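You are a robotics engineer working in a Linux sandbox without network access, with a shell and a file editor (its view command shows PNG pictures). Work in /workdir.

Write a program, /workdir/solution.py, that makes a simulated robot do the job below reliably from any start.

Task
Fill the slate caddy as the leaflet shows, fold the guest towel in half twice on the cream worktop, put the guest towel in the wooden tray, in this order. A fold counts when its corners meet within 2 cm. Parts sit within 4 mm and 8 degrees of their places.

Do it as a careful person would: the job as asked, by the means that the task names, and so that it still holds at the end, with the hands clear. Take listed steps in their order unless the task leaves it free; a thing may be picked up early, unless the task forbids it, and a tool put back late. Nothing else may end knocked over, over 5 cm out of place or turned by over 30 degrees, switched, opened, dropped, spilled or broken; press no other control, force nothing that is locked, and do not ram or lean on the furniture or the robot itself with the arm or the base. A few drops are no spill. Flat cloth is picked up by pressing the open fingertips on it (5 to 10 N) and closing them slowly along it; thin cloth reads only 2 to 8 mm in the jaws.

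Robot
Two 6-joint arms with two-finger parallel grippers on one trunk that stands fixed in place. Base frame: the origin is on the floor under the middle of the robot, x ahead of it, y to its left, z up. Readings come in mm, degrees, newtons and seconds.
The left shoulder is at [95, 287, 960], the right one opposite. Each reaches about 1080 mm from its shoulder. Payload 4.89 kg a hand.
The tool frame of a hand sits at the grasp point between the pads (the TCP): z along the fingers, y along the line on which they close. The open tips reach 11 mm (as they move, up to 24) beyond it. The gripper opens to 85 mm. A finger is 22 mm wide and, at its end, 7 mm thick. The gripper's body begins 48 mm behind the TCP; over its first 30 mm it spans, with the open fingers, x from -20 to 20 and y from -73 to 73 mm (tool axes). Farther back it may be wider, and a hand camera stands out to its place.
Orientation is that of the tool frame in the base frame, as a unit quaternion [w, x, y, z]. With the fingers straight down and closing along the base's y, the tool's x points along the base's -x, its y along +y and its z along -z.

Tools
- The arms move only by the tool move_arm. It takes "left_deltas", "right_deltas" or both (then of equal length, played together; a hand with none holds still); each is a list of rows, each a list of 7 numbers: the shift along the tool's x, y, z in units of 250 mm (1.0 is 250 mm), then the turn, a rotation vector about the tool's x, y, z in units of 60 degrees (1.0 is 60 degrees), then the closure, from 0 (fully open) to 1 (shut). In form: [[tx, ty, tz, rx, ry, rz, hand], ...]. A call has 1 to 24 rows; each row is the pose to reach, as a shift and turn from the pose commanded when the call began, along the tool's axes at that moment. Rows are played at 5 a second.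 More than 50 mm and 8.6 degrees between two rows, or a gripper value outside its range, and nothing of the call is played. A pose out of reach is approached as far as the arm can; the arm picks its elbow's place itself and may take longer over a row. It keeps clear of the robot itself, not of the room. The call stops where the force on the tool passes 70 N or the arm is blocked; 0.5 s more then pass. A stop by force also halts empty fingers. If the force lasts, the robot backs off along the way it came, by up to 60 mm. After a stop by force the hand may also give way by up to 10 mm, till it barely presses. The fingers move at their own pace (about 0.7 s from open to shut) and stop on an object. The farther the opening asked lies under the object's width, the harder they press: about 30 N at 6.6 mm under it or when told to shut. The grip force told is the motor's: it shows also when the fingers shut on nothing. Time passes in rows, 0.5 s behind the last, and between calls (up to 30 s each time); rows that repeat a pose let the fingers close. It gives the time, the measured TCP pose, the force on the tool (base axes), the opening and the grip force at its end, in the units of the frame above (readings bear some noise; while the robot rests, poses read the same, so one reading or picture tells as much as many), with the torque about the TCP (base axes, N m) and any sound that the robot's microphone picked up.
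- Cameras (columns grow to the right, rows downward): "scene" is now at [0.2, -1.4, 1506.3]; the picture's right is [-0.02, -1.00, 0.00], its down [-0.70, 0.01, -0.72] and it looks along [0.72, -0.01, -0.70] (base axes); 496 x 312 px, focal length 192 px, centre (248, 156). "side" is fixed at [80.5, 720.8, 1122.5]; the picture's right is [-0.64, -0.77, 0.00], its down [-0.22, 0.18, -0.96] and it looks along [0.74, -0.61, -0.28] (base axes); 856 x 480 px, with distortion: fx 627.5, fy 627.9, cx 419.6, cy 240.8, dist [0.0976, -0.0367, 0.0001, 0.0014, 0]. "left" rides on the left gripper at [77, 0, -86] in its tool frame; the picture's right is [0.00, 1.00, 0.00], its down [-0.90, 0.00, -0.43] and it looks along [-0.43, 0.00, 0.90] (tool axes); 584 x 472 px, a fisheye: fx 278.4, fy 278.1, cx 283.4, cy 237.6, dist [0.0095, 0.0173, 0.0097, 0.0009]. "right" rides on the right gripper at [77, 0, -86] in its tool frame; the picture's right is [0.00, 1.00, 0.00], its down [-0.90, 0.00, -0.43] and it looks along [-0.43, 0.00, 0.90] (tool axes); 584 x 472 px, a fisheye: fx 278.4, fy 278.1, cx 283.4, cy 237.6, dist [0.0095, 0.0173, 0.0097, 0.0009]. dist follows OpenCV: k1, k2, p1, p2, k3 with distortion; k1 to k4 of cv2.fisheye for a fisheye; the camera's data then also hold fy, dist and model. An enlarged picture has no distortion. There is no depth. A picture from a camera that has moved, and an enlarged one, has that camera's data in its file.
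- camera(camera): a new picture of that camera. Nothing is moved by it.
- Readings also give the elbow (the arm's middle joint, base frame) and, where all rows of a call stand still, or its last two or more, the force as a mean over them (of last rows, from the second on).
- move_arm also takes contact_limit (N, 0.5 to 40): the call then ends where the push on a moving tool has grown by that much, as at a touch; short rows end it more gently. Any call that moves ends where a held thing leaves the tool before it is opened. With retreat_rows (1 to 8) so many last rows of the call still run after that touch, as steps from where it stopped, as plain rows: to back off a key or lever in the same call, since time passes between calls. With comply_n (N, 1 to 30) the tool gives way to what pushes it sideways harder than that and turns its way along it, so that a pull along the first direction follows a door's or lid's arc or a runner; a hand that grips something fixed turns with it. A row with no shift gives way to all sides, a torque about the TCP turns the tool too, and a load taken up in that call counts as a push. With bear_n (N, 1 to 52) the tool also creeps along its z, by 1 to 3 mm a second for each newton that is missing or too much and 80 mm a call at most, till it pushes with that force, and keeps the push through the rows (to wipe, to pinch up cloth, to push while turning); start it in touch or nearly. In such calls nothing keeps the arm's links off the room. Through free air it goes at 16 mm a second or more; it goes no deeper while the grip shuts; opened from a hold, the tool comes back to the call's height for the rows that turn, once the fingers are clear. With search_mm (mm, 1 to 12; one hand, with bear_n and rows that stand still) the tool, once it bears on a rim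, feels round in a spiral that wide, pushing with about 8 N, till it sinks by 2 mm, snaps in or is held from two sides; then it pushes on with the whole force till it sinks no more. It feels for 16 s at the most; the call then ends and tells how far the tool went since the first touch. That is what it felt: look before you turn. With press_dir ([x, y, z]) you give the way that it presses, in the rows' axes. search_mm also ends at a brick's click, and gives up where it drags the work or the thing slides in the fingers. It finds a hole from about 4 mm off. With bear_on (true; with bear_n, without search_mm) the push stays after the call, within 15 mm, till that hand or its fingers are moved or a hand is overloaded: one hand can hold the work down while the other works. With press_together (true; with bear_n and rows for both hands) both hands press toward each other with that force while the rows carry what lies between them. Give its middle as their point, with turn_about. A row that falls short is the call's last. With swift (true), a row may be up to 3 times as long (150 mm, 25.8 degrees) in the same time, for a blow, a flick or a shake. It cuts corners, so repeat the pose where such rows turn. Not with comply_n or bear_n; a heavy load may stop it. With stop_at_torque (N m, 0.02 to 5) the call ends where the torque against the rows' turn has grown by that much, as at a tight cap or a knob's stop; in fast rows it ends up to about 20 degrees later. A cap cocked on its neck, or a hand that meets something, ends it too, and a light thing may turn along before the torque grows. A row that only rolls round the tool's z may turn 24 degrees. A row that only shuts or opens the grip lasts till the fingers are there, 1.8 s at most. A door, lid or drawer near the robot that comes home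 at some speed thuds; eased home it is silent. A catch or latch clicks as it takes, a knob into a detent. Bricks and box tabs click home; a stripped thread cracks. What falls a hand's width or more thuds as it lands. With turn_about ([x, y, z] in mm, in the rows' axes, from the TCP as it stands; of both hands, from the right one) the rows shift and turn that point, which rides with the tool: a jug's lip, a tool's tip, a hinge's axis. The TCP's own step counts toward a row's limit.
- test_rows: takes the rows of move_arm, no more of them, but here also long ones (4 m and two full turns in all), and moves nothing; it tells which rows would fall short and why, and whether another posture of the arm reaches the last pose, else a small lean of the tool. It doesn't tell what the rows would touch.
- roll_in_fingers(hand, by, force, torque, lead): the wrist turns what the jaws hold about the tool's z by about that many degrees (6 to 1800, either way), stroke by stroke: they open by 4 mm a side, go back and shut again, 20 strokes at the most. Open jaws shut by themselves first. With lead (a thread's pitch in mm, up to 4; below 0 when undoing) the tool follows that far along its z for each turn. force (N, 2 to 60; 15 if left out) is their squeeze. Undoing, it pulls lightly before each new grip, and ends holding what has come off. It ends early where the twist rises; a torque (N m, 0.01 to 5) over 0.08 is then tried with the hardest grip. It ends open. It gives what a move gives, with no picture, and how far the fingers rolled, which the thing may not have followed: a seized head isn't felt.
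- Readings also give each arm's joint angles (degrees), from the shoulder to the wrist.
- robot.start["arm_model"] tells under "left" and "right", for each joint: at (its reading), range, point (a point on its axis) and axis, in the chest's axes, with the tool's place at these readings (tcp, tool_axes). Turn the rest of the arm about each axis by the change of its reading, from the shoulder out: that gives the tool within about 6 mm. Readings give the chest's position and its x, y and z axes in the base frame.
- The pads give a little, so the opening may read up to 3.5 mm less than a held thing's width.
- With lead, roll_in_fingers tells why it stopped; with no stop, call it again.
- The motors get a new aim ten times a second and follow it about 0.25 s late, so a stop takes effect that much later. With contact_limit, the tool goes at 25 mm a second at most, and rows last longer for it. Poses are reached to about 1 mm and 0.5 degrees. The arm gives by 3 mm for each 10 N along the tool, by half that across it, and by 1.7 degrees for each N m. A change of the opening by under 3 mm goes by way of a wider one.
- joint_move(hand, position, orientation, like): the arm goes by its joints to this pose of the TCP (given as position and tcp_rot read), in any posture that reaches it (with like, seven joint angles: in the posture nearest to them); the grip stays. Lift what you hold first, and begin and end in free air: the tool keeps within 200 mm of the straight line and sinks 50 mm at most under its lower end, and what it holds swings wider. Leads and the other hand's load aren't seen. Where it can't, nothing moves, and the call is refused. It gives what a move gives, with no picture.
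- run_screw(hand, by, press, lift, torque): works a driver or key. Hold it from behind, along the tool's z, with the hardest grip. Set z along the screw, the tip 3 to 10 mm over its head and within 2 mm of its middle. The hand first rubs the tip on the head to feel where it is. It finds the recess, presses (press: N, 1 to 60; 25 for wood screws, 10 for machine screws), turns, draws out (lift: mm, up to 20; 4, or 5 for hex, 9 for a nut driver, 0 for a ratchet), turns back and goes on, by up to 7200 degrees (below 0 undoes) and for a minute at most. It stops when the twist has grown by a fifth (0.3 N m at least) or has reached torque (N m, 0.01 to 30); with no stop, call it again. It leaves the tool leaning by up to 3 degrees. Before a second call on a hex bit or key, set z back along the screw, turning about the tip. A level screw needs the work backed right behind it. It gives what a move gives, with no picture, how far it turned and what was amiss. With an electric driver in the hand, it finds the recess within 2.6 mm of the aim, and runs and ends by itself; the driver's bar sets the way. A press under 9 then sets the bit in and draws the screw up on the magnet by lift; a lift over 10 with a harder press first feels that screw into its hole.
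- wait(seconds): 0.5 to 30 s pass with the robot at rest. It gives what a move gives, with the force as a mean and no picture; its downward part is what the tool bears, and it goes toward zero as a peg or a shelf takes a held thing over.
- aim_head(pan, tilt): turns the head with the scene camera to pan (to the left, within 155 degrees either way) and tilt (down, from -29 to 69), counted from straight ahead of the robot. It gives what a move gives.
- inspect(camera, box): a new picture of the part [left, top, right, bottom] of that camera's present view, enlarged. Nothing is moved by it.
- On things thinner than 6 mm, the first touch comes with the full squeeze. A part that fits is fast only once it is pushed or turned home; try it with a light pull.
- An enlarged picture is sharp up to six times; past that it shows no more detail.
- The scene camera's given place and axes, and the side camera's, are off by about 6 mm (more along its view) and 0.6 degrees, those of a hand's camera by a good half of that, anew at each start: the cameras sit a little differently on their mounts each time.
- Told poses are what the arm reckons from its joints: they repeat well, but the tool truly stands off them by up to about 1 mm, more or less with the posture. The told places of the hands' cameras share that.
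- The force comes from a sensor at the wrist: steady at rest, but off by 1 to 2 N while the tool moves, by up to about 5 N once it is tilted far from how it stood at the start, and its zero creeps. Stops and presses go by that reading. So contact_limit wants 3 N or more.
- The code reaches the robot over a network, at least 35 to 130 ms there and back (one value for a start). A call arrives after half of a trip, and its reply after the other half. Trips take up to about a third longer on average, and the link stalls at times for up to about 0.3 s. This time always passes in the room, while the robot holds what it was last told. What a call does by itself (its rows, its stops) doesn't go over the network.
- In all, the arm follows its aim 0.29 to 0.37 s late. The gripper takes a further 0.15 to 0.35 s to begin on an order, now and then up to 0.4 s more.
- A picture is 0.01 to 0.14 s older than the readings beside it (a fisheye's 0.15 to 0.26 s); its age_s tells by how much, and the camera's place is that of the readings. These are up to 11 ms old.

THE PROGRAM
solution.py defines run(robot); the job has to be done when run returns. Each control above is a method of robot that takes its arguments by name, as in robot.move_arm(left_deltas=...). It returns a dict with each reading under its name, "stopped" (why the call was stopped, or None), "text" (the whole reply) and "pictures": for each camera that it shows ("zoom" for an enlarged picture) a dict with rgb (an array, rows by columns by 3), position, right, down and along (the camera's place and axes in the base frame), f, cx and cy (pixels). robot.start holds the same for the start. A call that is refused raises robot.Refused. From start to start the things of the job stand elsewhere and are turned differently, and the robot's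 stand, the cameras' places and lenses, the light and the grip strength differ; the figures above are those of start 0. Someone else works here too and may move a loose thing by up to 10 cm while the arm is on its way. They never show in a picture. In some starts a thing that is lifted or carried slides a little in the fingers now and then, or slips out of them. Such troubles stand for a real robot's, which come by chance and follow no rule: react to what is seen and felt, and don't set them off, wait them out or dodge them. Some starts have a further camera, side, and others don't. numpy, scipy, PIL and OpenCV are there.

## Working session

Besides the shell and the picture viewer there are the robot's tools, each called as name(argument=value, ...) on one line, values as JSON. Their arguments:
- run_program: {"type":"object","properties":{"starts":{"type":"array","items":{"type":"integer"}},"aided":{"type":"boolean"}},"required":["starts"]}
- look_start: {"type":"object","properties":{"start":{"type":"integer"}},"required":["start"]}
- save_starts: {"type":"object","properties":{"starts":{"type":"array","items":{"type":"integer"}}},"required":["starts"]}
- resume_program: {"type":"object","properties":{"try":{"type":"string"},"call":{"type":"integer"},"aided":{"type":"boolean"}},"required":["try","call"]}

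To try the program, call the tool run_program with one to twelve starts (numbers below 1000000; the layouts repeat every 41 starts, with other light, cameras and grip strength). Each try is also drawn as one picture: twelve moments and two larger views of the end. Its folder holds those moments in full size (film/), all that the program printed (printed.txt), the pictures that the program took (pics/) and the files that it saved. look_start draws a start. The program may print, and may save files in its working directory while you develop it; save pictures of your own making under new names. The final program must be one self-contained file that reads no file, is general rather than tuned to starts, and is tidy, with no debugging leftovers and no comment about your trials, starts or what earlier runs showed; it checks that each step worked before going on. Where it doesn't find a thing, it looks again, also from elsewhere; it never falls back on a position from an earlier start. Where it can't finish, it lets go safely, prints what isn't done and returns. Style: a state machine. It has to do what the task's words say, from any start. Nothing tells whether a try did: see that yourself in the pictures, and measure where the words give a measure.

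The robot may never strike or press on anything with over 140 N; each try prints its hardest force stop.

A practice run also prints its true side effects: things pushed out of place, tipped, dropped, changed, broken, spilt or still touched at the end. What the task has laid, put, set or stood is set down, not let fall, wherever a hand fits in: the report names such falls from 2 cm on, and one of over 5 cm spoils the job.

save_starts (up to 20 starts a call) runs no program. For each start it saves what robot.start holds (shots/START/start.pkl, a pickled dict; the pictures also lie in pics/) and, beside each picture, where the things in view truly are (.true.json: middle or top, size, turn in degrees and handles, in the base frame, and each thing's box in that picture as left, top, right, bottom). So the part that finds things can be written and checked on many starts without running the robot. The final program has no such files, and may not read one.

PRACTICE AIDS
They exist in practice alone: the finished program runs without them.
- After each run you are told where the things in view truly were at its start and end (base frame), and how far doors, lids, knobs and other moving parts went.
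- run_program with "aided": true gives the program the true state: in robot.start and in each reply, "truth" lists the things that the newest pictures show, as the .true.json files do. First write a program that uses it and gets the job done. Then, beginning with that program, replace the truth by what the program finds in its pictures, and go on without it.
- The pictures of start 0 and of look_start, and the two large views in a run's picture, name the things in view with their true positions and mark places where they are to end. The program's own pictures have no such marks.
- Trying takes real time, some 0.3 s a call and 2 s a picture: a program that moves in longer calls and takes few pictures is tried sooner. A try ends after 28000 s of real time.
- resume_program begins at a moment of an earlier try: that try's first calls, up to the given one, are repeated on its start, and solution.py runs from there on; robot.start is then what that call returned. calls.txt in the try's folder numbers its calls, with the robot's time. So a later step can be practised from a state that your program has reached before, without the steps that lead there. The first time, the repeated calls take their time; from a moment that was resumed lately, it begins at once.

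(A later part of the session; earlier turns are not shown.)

```bash
cd /workdir; grep -v '#dev$' dev/f_grip.py;  grep -v '#dev$' dev/g_caddy.py | sed -n 1,290p
```

```text
# ----------------------------------------------------------------------------
# Choosing how to hold a part
# ----------------------------------------------------------------------------

HOVER = 85.0
TRAVEL_Z = 925.0
DRAG = 30.0


def hand_points(pose):
    """Points on the outside of the fingers, the gripper's body and its camera."""
    half, tip = pose.gap / 2, tip_length(pose.gap)
    points = [(a * wide, side * (half + b * thick), tip - back)
              for back, wide, thick in ((0, 11, 7), (13, 11, 8), (26, 11, 10), (37, 11, 17), (45, 14, 25), (54, 14, 32))
              for a in (-1, 0, 1) for b in (0, 0.5, 1) for side in (-1, 1)]
    points += [(x, y * wide, z) for x in (-18, 18) for y in np.linspace(-1, 1, 7)
               for z, wide in ((-48, half + 33), (-65, half / 2 + 50), (-88, 67))]
    points += [(*(42 * heading(angle)), z) for angle in range(0, 360, 30) for z in (-90, -130, -170)]
    points += [CAMERA_ON_HAND + (x, y, z) for x in (-20, 0, 20) for y in (-20, 0, 20) for z in (-20, 8)]
    return np.array(points) @ pose.R.T + pose.p


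def room_for(hand, pose, things):
    """The least distance from the hand and the wrist to these things."""
    points, (middles, radii) = hand_points(pose), limbs(hand, pose)
    points, radii = np.vstack([points, middles[-30:]]), np.r_[np.zeros(len(points)), radii[-30:] + 12]
    return min((thing.room(points) - radii).min() for thing in things)


class Grip:
    """How a part lies in the hand: its foot p and its axes R in the tool's frame.

    The TCP is so high up the part and so far aside of its axis; flat means that the pads lie on its wide faces.
    """

    def __init__(self, part, height, aside, pitch, flat):
        self.R = (spin(90 * flat) @ turn([0, pitch, 0]) @ FINGERS_DOWN).T
        self.p = -self.R @ spin(90 * flat) @ (np.sign(pitch) * aside, 0, height)
        self.width, self.centred = part.size[0 if flat else 1], part.R[2, 2] > 0.9999 and not flat
        self.slid, self.side, self.first_marks = 0.0, None, None

    def hand_pose(self, hand, p, R):
        """The pose at which the hand holds the part with its foot at p and with the axes R."""
        tool = R @ self.R.T
        pose = Pose.from_matrix(p - tool @ self.p, tool, min(self.width + 17, FULL_OPENING))
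        return pose.but(yaw=unwound(hand, pose.p, pose.yaw))

    def carry(self, part, pose):
        part.p, part.R = pose.p + pose.R @ self.p, pose.R @ self.R

    def marks(self, view, pose, slid):
        """How the brightness changes up the side of the part that faces the hand's camera, had it slid so far."""
        points = pose.p + (self.side - slid * self.R[:, 2]) @ pose.R.T
        return unit(np.diff(np.log(view.sample(view.project(points)).sum(axis=2) + 30), axis=1).ravel())

    def note_marks(self, part, view, pose):
        facing = unit(at(self.R[0], 0))
        depth = 0.9 * part.RADIUS if isinstance(part, Bottle) else np.abs(facing) @ part.size / 2
        aside, height = np.mgrid[-0.3 * self.width:0.3 * self.width:0.7, 20:part.size[2] - 4:0.7][..., None]
        self.side = self.p + (depth * facing + aside * self.R[1] + height * UP) @ self.R.T
        self.first_marks = self.marks(view, pose, 0.0)

    def follow_slide(self, view, pose):
        """Finds how far the part's print has slid along the fingers since it was gripped."""
        score, slid = max((self.first_marks @ self.marks(view, pose, slid), slid) for slid in np.arange(-3, 20, 0.25))
        if score > 0.6 and abs(slid - self.slid) > 1.6:
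            self.p, self.slid = self.p - (slid - self.slid) * self.R[:, 2], slid


def like_places(part, p, R):
    """The places (foot and axes) at which the part looks as it does at this one."""
    if not isinstance(part, Bottle):
        return [(p, R), (p, R @ spin(180))]
    twists = range(0, 360, 15) if R[2, 2] > 0.99 else bearing(R[2]) + np.array([0, 180])
    return [(p, R @ spin(twist)) for twist in twists]


def best_place(hand, grip, places, things, margin=2.0):
    """Of these places for the part, the one at which the hand is most at ease: (cost, place)."""
    best = (np.inf, None)
    for place in places:
        pose = grip.hand_pose(hand, *place)
        cost = pose.slant / 8 + (abs(pose.yaw - outward(hand, pose.p)) / 100) ** 2
        way = [pose.moved(UP * rise) for rise in (0, 15, 35, HOVER)]
        if (cost < best[0] and abs(pose.R[2, 1]) < 0.6 and pose.slant < 66 and reachable(hand, *way)
                and hand_points(pose)[:, 2].min() > TABLE_Z + 4):
            room = min(room_for(hand, step, things) for step in way[:3])
            cost += max(0.0, 9 - room) ** 2 / 8
            if room > margin and cost < best[0]:
                best = (cost, place)
    return best


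def grips(part):
    """The grips to try, each after the least that it costs."""
    sides = (False,) if isinstance(part, Bottle) else (False, True)
    if part.standing:
        heights = {min(part.size[2] - 8, 56.0): 0.0, min(part.size[2] - 16, 48.0): 0.5}
        return [(abs(pitch) / 8, extra, Grip(part, height, 0.0, pitch, flat))
                for pitch in sorted(range(-65, 66, 5), key=abs) for height, extra in heights.items() for flat in sides]
    aside = 30.5 - part.half_thickness
    return [(0.0, abs(off) / 12, Grip(part, part.size[2] / 2 + 9 * heading(pitch)[0] + off, aside, pitch, flat))
            for pitch in range(-145, 146, 10) for off in (0, 9, -9) for flat in sides if abs(pitch) > 20]


def plan_grip(hand, part, goals, things, margin, centred):
    """The best grip that takes the part to one of the goals, with the hand's pose to take it; or None."""
    best, lowest = None, np.inf
    for least, extra, grip in grips(part):
        if least + extra < lowest and (grip.centred or not centred):
            here, place = best_place(hand, grip, like_places(part, part.p, part.R), things, margin)
            there = best_place(hand, grip, goals, things)[0] if here + extra < lowest else np.inf
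            if here + there + extra < lowest:
                best, lowest = (grip, grip.hand_pose(hand, *place)), here + there + extra
    return best


def plan_drag(hand, part, things, room_at):
    """The hand's pose on top of a part that cannot be gripped, and the shift that draws the part into the open."""
    hull = part.world(np.mgrid[-0.5:0.51:1, -0.5:0.51:1, 0:1.1:0.25].reshape(3, -1).T * part.size)
    ways = sorted((at(heading(angle), 0) for angle in range(0, 360, 15)),
                  key=lambda way: -sum(room_at(hull + step * way).min() for step in (8, 24, 48)))
    spot = part.world(UP * min(part.size[2] / 2, 33.0))
    top = spot + UP * (part.half_thickness + tip_length(20))
    yaws = [unwound(hand, top, bearing(part.R[:, 2]) + 90 + off + flip)
            for off in (0, 25, -25, 50, -50) for flip in (0, 180)]
    for way, yaw in product(ways[:6], [yaw for yaw in yaws if abs(yaw - outward(hand, top)) < 140]):
        pose = within_reach(hand, Pose(top - 7 * way, yaw, gap=20), spare=20.0)
        steps = [pose, pose.moved(DRAG * way), pose.moved(UP * HOVER)]
        if reachable(hand, *steps, spare=0.0) and min(room_for(hand, step, things) for step in steps) > 2:
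            return pose, DRAG * way
    return None, None


# ----------------------------------------------------------------------------
# States: surveying the worktop and filling the caddy
# ----------------------------------------------------------------------------

PARK = {"left": Pose([300, 740, 1060], 50), "right": Pose([330, -660, 1060], -30)}
READY = {"left": Pose([540, 300, 1060]), "right": Pose([540, -300, 1060])}
FILLER = "left"


class Scene:
    """What is known of the things, and the means to learn more and to move."""

    def __init__(self, robot):
        self.robot, self.arms = robot, Arms(robot)
        self.eyes = Eyes(robot, self.arms)
        self.caddy, self.tray, self.leaflet, self.worktop = Caddy(), Tray(), Leaflet(), Worktop()
        self.parts = [Thing("dental kit", (18, 30, 85), 0.5), Thing("soap", (24, 46, 60), 1.5),
                      *map(Bottle, ("shower gel", "lotion", "conditioner", "shampoo"))]
        self.seated = []
        self.cloth = np.zeros((1, 3))
        self.surveyed, self.folds, self.stowed = False, 0, False

    def things(self, *but):
        """The rigid things whose places are known."""
        return [thing for thing in (self.caddy, self.tray, self.leaflet, *self.parts)
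                if thing.p is not None and thing not in but]

    def seat(self, part):
        """Where the part's foot belongs."""
        return self.caddy.world(self.caddy.seat(self.parts.index(part)))

    def settle_seated(self):
        self.caddy.fill({self.parts.index(part): part for part in self.seated})
        for part in self.seated:
            part.p, part.R = self.seat(part), self.caddy.R

    def track_caddy(self, views):
        """Seeks the caddy in views that show most of it."""
        trust = track(views, self.caddy, self.things(*self.seated))
        self.settle_seated()
        return trust > SURE

    def follow_caddy(self, view):
        """Measures the caddy in a close view. Returns whether it is still about where it was."""
        before = self.caddy.p, self.caddy.R
        trust = follow([view], self.caddy, self.things(*self.seated), least=0.1)
        there = trust > (0.65 if dist(before[0], self.caddy.p) < 1.5 else 0.88)
        if not there:
            self.caddy.p, self.caddy.R = before
        self.settle_seated()
        return there

    def travel(self, goals, z=TRAVEL_Z, **options):
        """Moves hands to their goals over the tops of the things, and lets them come to rest."""
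        ways = {}
        for hand, goal in goals.items():
            now = self.arms.aim[hand]
            ways[hand] = [within_reach(hand, pose.lifted(max(pose.p[2], z))) for pose in (now, goal)] + [goal]
        stopped = self.arms.move(ways, hold=2, **options)
        if stopped:
            raise Trouble(stopped)

    def park(self, *hands):
        """Takes the hands out of the head's view; one that slants first backs off the worktop and rights itself."""
        for hand in hands or HANDS:
            now = self.arms.aim[hand]
            if now.slant > 40:
                back = now.backed(45)
                way = [within_reach(hand, back.lifted(max(z, back.p[2]))) for z in (0, 880) if now.p[2] < 950]
                self.arms.move({hand: way + [READY[hand].but(gap=now.gap)]}, step=30)
        self.travel({hand: PARK[hand].but(gap=self.arms.aim[hand].gap) for hand in hands or HANDS}, z=1000)


class Survey(Scene):
    def overlook(self):
        """Looks over the whole worktop with the head and finds the caddy and the tray again. Returns the view."""
        self.park()
        view = self.eyes.worktop()
        track([view], self.tray, self.things())
        if not self.track_caddy([view]):
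            self.look_around(self.caddy)
            self.settle_seated()
            self.park()
        return view

    def survey(self):
        """Finds the caddy and the tray with the head."""
        self.park()
        self.eyes.aim_head(pan=0, tilt=42)
        view = self.eyes.worktop()
        self.eyes.area = worktop_area(view)
        for thing in (self.caddy, self.tray):
            trust = find([view], thing, self.things())
            if trust < 0.35:
                thing.p = None
                self.look_around(thing)
        return self.calibrate_hands

    def hand_views(self):
        """Yields what the hands' cameras show from one place after another."""
        for hand, x, y, yaw in (("left", 760, 480, 0), ("left", 760, 220, 0), ("right", 760, -60, 0),
                                ("right", 760, -360, 0), ("left", 800, 330, 70), ("left", 800, 400, -70)):
            self.park(*(other for other in HANDS if other != hand))
            self.travel({hand: within_reach(hand, Pose([x, y, 1000], yaw))})
            yield self.eyes.hand(hand)

    def look_around(self, thing):
        """Seeks a thing with the hands' cameras."""
        for view in self.hand_views():
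            before = thing.p, thing.R
            trust = find([view], thing, self.things())
            if trust > SURE:
                return
            thing.p, thing.R = before
        thing.p, thing.upset = None, not thing.large
        raise Trouble(f"the {thing.name} is nowhere to be seen")

    def calibrate_hands(self):
        """Learns how each hand's camera sits from several views of the caddy or the tray."""
        targets = {"left": self.caddy, "right": self.tray}
        views = {hand: [] for hand in HANDS}
        for dx, dy, z, yaw in ((-10, 0, 1000, 0), (-20, -30, 910, -80), (-10, 0, 930, 0), (-20, 30, 910, 80)):
            self.travel({hand: within_reach(hand, Pose(at(thing.middle[:2] + (dx, dy), z), yaw))
                         for hand, thing in targets.items()}, z=z)
            for hand, thing in targets.items():
                views[hand].append(self.eyes.hand(hand))
                if len(views[hand]) == 1:
                    find(views[hand], thing, self.things())
        for hand, thing in targets.items():
            camera, slide = self.eyes.cameras[hand], slider(thing)

            def place(x):
                slide(x[:3])
                camera.error = x[3:]

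            _, matches = fit([(view, thing) for view in views[hand]], place, [4, 4, 1] + [4] * 3 + [0.4] * 3,
                          (12, 7, 4, 2, 1.5, 1.5))
            if min(match.support() for match in matches) < LIKELY:
                camera.error = np.zeros(6)
                return self.survey
        self.measure_front(views["left"][:1] + views["right"])
        return self.calibrate_head

    def measure_front(self, views):
        """Finds the worktop's front edge, which shows against the floor from above."""
        def support(x):
            self.worktop.put_front(x)
            return sum(Match(view, self.worktop, 1.5).support() for view in views)

        rough = max(np.arange(-25.0, 60.0, 1.5) + self.eyes.area[0, 0], key=support)
        fit([(view, self.worktop) for view in views], lambda x: self.worktop.put_front(rough + x[0]), [3.0], (2, 1.5))
        self.eyes.area = np.array([[self.worktop.front, self.eyes.area[0, 1]], self.eyes.area[1]])

    def calibrate_head(self):
        """Learns how the head's camera sits from what the hands have measured."""
        self.park()
        view, camera = self.eyes.worktop(), self.eyes.cameras["scene"]
        known = (self.caddy, self.tray)
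        places = [(thing.p, thing.R) for thing in known]
        for thing in known:
            find([view], thing, [], thing.R[:, 0])
        seen = view.project(np.vstack([thing.world(thing.inside()) for thing in known]))
        for thing, place in zip(known, places):
            thing.p, thing.R = place
        points, spread = np.vstack([thing.world(thing.inside()) for thing in known]), np.repeat([7.0, 0.6], 3)

        def misfit(x):
            camera.error = x
            return np.r_[(view.project(points) - seen).ravel() / 4, x / spread]

        rough = least_squares(misfit, np.zeros(6)).x
        _, matches = fit([(view, thing) for thing in (*known, self.worktop)],
                      lambda x: setattr(camera, "error", rough + x), spread, (6, 4, 2, 1.5, 1.5))
        if min(match.support() for match in matches[:2]) < LIKELY:
            camera.error = np.zeros(6)
            return self.survey
        self.read_leaflet(view)
        self.note_parts(view)
        self.surveyed = True
        return self.choose_part

    def read_leaflet(self, view):
        """Puts the bottles in the order that the leaflet's strip shows, counted from the slots."""
        if find([view], self.leaflet, self.things()) < 0.4:
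            self.look_around(self.leaflet)
        close = self.eyes.zoom(self.leaflet.world(self.leaflet.on_sheet(-60, 80)), 420)
        track([close], self.leaflet, self.things())
        around = 7.5 * heading(np.arange(0, 360, 20))
        rings = [self.leaflet.world(self.leaflet.on_sheet(y + around[0], 50.5 + around[1])) for y in Leaflet.RINGS]
        tints = [unit(close.sample(close.project(points), close.tints)[:, :2].mean(axis=0)) for points in rings]
        self.parts[2:] = max(permutations(self.parts[2:]), key=lambda order: sum(
            unit(TINTS[part.name]) @ tint for part, tint in zip(order, tints)))

    def note_parts(self, view):
        """Updates the places of the cloth and of the parts that are not in the caddy; the pale soap comes last."""
        for pixels in patches(view.coloured("towel") & view.work_area)[:1]:
            self.cloth = view.on_level(pixels[::20], TABLE_Z + 15)
        for part in sorted(self.parts, key=lambda part: part.name == "soap"):
            if part not in self.seated:
                trust = track([view], part, self.things())
                if trust < LIKELY:
                    part.p = None


class Filling(Survey):
    RIM = 20.0
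    grip = axes = drag = obstacle = None
    margin, drags = 2.0, 0

    @property
    def part(self):
        """The part whose turn it is, unless another one has to be moved out of its way."""
        return self.obstacle or next((part for part in self.parts if part not in self.seated), None)

    def take_stock(self):
        self.note_parts(self.overlook())
        return self.choose_part

    def choose_part(self):
        if self.part is None:
            return self.check_caddy
        if self.part.p is None:
            self.look_around(self.part)
        return self.inspect_part if self.part.upset else self.pick_part

    def inspect_part(self):
        """Measures a part that may have fallen onto something from two sides."""
        part, views = self.part, []
        for yaw in (-50, 50):
            above = at(part.middle, 905)
            self.travel({FILLER: within_reach(FILLER, Pose(above, outward(FILLER, above) + yaw))}, z=905)
            views.append(self.eyes.hand(FILLER))
        trust = find(views, part, self.things())
        if trust < LIKELY:
            self.look_around(part)
            return self.inspect_part
        if part is not self.obstacle and dist(part.p, self.seat(part)) < 3.5 and part.R[2, 2] > 0.995 and trust > SURE:
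            self.seated.append(part)
            self.settle_seated()
            return self.choose_part
        for view in views:
            part.find_top(view)
        return self.pick_part

    def room_at(self, points):
        """How far these points are from the other things, the cloth, the worktop's edges and the end of the reach."""
        (front, _), (_, left) = self.eyes.area
        return np.min([thing.room(points) - 0.3 * min(thing.size[2], 85) for thing in self.things(self.part)]
                      + [cdist(points, self.cloth).min(axis=1) - 20, points[:, 0] - front, left - points[:, 1],
                         900 - np.linalg.norm((points - ARM_BASE[FILLER])[:, :2], axis=1)], axis=0)

    def free_spots(self):
        """A few spots on the bare worktop, in easy reach and far from the things."""
        spots = np.mgrid[self.eyes.area[0, 0]:860:15, 0:self.eyes.area[1, 1]:15, TABLE_Z:TABLE_Z + 1].reshape(3, -1).T
        room, chosen = self.room_at(spots), []
        for k in np.argsort(0.05 * np.abs(spots[:, 0] - 740) - np.minimum(room, 85)):
            if len(chosen) < 3 and room[k] > 30 and all(dist(spots[k], spot) > 90 for spot in chosen):
                chosen.append(spots[k])
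        return chosen

    def seat_places(self):
        return [] if self.obstacle else like_places(self.part, self.seat(self.part), self.caddy.R)

    def spare_places(self):
        """Yields the places where the part can stand till it is taken anew, then those where it can lie."""
        part, spots = self.part, self.free_spots()
        for stances, yaws in ((part.stances()[:1], range(0, 180, 30)), (part.stances()[1:], (130, 160, 200, 230))):
            turns = [(spot, spin(outward(FILLER, spot) + yaw) @ stance @ spin(twist))
                     for spot in spots for yaw in yaws for stance in stances for twist in (0, 180)]
            yield [(part.foot_at_rest(spot, R), R) for spot, R in turns]

    def plan(self):
        """Chooses a grip that takes the part to its seat or to a spare place, else a drag. Returns the hand's pose."""
        part, others = self.part, self.things(self.part)
        plan = plan_grip(FILLER, part, self.seat_places(), others, self.margin, centred=True)
        for goals in () if plan else self.spare_places():
            plan = plan or plan_grip(FILLER, part, goals, others, self.margin, centred=False)
        self.grip, pose = plan or (None, None)
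        loose = [other for other in others
                 if other in self.parts and other not in self.seated and other.room(part.middle) < 110]
        if self.grip is None and (self.drags < 3 or not loose):
            pose, self.drag = plan_drag(FILLER, part, others, self.room_at)
        if pose is None:
            self.drags = 0
            self.obstacle = None if self.obstacle else min(loose, key=lambda other: other.room(part.middle), default=None)
            raise Trouble(f"there is no way to take the {part.name}")
        return pose
```

```bash
cd /workdir; grep -v '#dev$' dev/g_caddy.py | sed -n 291,600p
```

```text
    def keep_plan(self, pose):
        """The hand's pose near this one with the chosen grip where the part is now; None if it has no room there."""
        part = self.part
        places = [place for place in like_places(part, part.p, part.R)
                  if np.abs(self.grip.hand_pose(FILLER, *place).R - pose.R).max() < 0.3]
        _, place = best_place(FILLER, self.grip, places, self.things(part), self.margin - 1)
        return place and self.grip.hand_pose(FILLER, *place)

    def hover(self):
        """Brings the hand over the part till a picture from there shows it in place. Returns the pose to grip it."""
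        part, pose = self.part, self.plan()
        for _ in range(4):
            self.travel({FILLER: pose.moved(UP * HOVER)})
            view, planned = self.eyes.hand(FILLER), pose
            trust = track([view], part, self.things())
            if trust < LIKELY:
                break
            part.find_top(view)
            pose = (self.grip and self.keep_plan(planned)) or self.plan()
            if dist(pose.p, planned.p) < 10 and abs(pose.yaw - planned.yaw) < 35:
                return pose
        part.p = None
        return None

    def pick_part(self):
        arms, pose = self.arms, self.hover()
        if pose is None:
            return self.take_stock
        if self.grip is None:
            return self.drag_part(pose)
        arms.move({FILLER: [pose.moved(UP * 70), pose.moved(UP * (58 if self.part.standing else 40))]})
        if arms.move({FILLER: pose}, contact_limit=4):
            arms.move({FILLER: pose.moved(UP * HOVER)})
            self.margin, self.part.upset = min(self.margin + 3, 8), True
            return self.take_stock
        self.margin, self.drags = 2.0, 0
        arms.move({FILLER: pose.but(gap=0)})
        if not self.holding():
            arms.move({FILLER: pose})
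            arms.move({FILLER: pose.moved(UP * HOVER)})
            return self.recover_part
        self.grip.note_marks(self.part, self.eyes.hand(FILLER), arms.measured(FILLER))
        stopped = arms.move({FILLER: [pose.but(gap=0).moved(UP * rise) for rise in (8, HOVER)]}, step=30, hold=1)
        return self.carry_part if self.holding() and not stopped else self.recover_part

    def drag_part(self, pose):
        """Presses the fingertips on the part and draws it a little way; a bottle rolls half as far."""
        arms, part = self.arms, self.part
        arms.move({FILLER: [pose.moved(UP * 70), pose.moved(UP * 25)]})
        if arms.move({FILLER: pose.moved(UP * -8)}, contact_limit=3):
            now = arms.aim[FILLER]
            arms.move({FILLER: now.moved(self.drag)}, rows=5, hold=2, bear_n=4, press_dir=(now.R.T @ -UP).tolist())
            part.p = part.p + self.drag * (0.5 if isinstance(part, Bottle) else 1.0)
        arms.move({FILLER: [arms.aim[FILLER].moved(UP * rise) for rise in (10, 60)]}, step=20)
        self.drags += 1
        return self.pick_part

    def holding(self):
        return -5 < self.arms.width(FILLER) - self.grip.width < 2.5

    def carried_to(self, p, R):
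        return self.grip.hand_pose(FILLER, p, R).but(gap=0)

    def over_seat(self, height):
        return self.carried_to(self.seat(self.part) + UP * height, self.caddy.R @ self.axes)

    def height_over_seat(self):
        self.grip.carry(self.part, self.arms.measured(FILLER))
        return self.part.p[2] - self.seat(self.part)[2]

    def carry_part(self):
        """Takes the held part over its seat, if the grip allows it to go in."""
        _, place = best_place(FILLER, self.grip, self.seat_places(), self.things(self.part))
        if place is None or not self.grip.centred:
            return self.set_part_down
        self.axes = self.caddy.R.T @ place[1]
        self.travel({FILLER: within_reach(FILLER, self.over_seat(100))})
        return self.insert_part

    def check_grip(self, view, touched=False):
        """Measures how the part lies between the fingers; one that has slid or touched may also have swung."""
        part, grip, pose = self.part, self.grip, self.arms.measured(FILLER)
        if not touched:
            grip.follow_slide(view, pose)
        p, R = grip.p, grip.R
        ways = np.array([np.cross([0, 1, 0], R[:, 2]), [0, 1, 0], R[:, 2]])
        twist = 0.001 if isinstance(part, Bottle) else 5.0

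        def place(x):
            swing = turn([0, x[3], 0])
            grip.p, grip.R = swing @ (p + x[:3] @ ways), swing @ R @ spin(x[4])
            grip.carry(part, pose)

        def attempt(swing):
            spread = (2.0, 0.3, 0.001 if touched else 0.6, swing, twist)
            x, (match,) = refit([(view, part)], place, spread, self.things())
            return match.snugness() + 2 * match.support(), match.support(), x

        merit, support, x = attempt(0.001)
        if touched or grip.slid > 1.5:
            swung = attempt(6.0)
            if abs(swung[2][3]) > 3 and swung[0] > merit + 0.1:
                merit, support, x = swung
        place(x)
        return support > 0.5 and grip.slid < 11

    def line_up(self, touched=False):
        """Measures the caddy and the held part. Returns the state that deals with what is amiss, or None."""
        if not self.holding():
            return self.recover_part
        self.grip.carry(self.part, self.arms.measured(FILLER))
        view = self.eyes.hand(FILLER)
        if not self.check_grip(view, touched):
            return self.set_part_down
        return None if self.follow_caddy(view) else self.seek_caddy

    def seek_caddy(self):
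        """Takes the held part out of the head's view and finds the caddy again."""
        (front, _), (_, left) = self.eyes.area
        now = self.arms.aim[FILLER]
        aside = Pose([front + 90, min(left - 70, 620), TRAVEL_Z], 0, (0, 0), now.gap)
        self.travel({FILLER: aside})
        self.grip.carry(self.part, self.arms.measured(FILLER))
        view = self.eyes.worktop()
        if not self.holding():
            return self.recover_part
        return self.carry_part if self.track_caddy([view]) else self.set_part_down

    def insert_part(self):
        """Lines the part up by eye and lowers it; if it lands on the rim, it goes in corner first."""
        for height in (self.RIM + 14, self.RIM + 3):
            remedy = self.line_up()
            if remedy:
                return remedy
            self.arms.move({FILLER: self.over_seat(height)}, step=25, hold=2)
        height = self.lower_part()
        for _ in range(2):
            if abs(height - self.RIM) > 6:
                break
            self.grip.p = self.grip.p + self.grip.R[:, 2] * (self.RIM - 0.3 - height)
            self.arms.move({FILLER: self.arms.aim[FILLER].moved(UP * 4)}, hold=2)
            remedy = self.line_up(touched=True)
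            if remedy:
                return remedy
            self.tip_in()
            height = self.lower_part()
        return self.release_part if height < 7 or not self.holding() else self.set_part_down

    def lower_part(self):
        """Lowers the part, slowly past the rim, till it touches. Returns its height over the seat."""
        heights = [*np.arange(self.height_over_seat() - 1, self.RIM - 5, -1)[-12:], -7]
        self.arms.play({FILLER: [self.over_seat(height) for height in heights]}, contact_limit=4)
        return self.height_over_seat()

    def tip_in(self):
        """Tilts the part so that a corner of its foot dips in, draws that corner against the walls and rights it."""
        part, caddy = self.part, self.caddy
        inset, push = np.array([3.5, 2.5]), np.array([3.0, 1.6])

        def held(signs, slope, shift, height):
            corner = at(signs * part.size[:2] / (2.8 if isinstance(part, Bottle) else 2), 0)
            tilt = turn(np.degrees(slope) * np.cross(UP, at(signs / part.size[:2], 0)))
            foot = at(signs * shift, self.RIM + height) + corner - tilt @ corner
            return self.carried_to(self.seat(part) + caddy.R @ foot, caddy.R @ tilt @ self.axes)

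        steps = ((3.5, -inset, 3), (3.5, -inset, -2.5), (3.5, push, -2.5), (0, push - 0.4, -2.5))
        ways = [(signs, [held(signs, *step) for step in steps]) for signs in np.array(list(product((-1, 1), repeat=2)))]
        signs, way = max(ways, key=lambda choice: room_for(FILLER, choice[1][2], self.things(part))
                         if reachable(FILLER, *choice[1], spare=2.0) else -np.inf)
        if reachable(FILLER, *way, spare=2.0):
            stopped = self.arms.move({FILLER: way}, rows=4, hold=1, contact_limit=12)
            caddy.p = caddy.p + caddy.R @ at(signs * (push - 0.6), 0) * (not stopped)
            self.settle_seated()

    def let_go(self):
        pose = self.arms.aim[FILLER].but(gap=min(self.grip.width + 14, FULL_OPENING))
        self.arms.move({FILLER: pose})
        self.arms.move({FILLER: pose.moved(UP * 45)}, step=30)
        self.arms.move({FILLER: within_reach(FILLER, pose.moved(UP * HOVER))}, hold=2)

    def is_seated(self, view, part):
        """Whether the view shows the part upright in its seat."""
        seat, R = self.seat(part), self.caddy.R

        def place(x):
            part.p, part.R = seat + x[:3], turn([x[3], x[4], 0]) @ R

        x, matches = refit([(view, part)], place, (0.5, 0.5, 3.0, 1.0, 1.0), self.things())
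        return (matches[0].support() > (0.83 if part.name == "soap" else LIKELY)
                and likeness(view, part, self.things()) > 0.25 and np.linalg.norm(x[:3]) < 4.5 and np.hypot(*x[3:]) < 6)

    def confirm(self, part):
        """Looks at a seated part from close above, and strikes it off if it does not sit right."""
        view = self.eyes.hand(FILLER)
        self.follow_caddy(view)
        if not self.is_seated(view, part):
            self.seated.remove(part)
            part.upset = True
        self.settle_seated()
        return part in self.seated

    def release_part(self):
        part = self.part
        self.let_go()
        self.seated.append(part)
        self.settle_seated()
        return self.choose_part if self.confirm(part) else self.take_stock

    def set_part_down(self):
        """Stands the part on a free spot or, failing that, lays it there, to take it anew."""
        part = self.part
        choices = (best_place(FILLER, self.grip, places, self.things(part))[1] for places in self.spare_places())
        p, R = next((place for place in choices if place), (None, None))
        if p is None:
            raise Trouble(f"there is no way to put the {part.name} down")
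        self.travel({FILLER: self.carried_to(p + UP * 60, R)})
        if not self.holding():
            return self.recover_part
        view = self.eyes.hand(FILLER)
        self.check_grip(view)
        self.arms.move({FILLER: self.carried_to(p + UP * 35, R)})
        self.arms.move({FILLER: self.carried_to(p - UP * 10, R)}, contact_limit=4)
        part.p, part.R, part.upset, self.obstacle = p, R, False, None
        self.let_go()
        return self.take_stock

    def recover_part(self):
        """Goes on after a mishap: with the part if it is still held, else by looking for it."""
        self.arms.wait(1.0)
        now = self.arms.aim[FILLER]
        self.arms.move({FILLER: within_reach(FILLER, now.lifted(max(now.p[2], 880)))}, step=25)
        if self.grip and self.holding() and now.gap == 0:
            return self.carry_part
        self.part.upset = True
        return self.take_stock

    def check_caddy(self):
        """Checks each part with the head and, where that leaves a doubt, with the hand's camera."""
        view = self.overlook()
        for part in self.parts:
            good = self.is_seated(view, part)
            self.settle_seated()
            if not good:
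                above = at(self.seat(part), 885)
                self.travel({FILLER: within_reach(FILLER, Pose(above, outward(FILLER, above)))})
                if not self.confirm(part):
                    return self.take_stock
        return None if self.stowed else self.examine_towel
```

```bash
cd /workdir; cp /tmp/final_C.py solution.py; cp /tmp/final_C.py dev/final_C.txt; md5sum solution.py
```

```text
294b5fff991a53ce8e9723b991a007a3  solution.py
```

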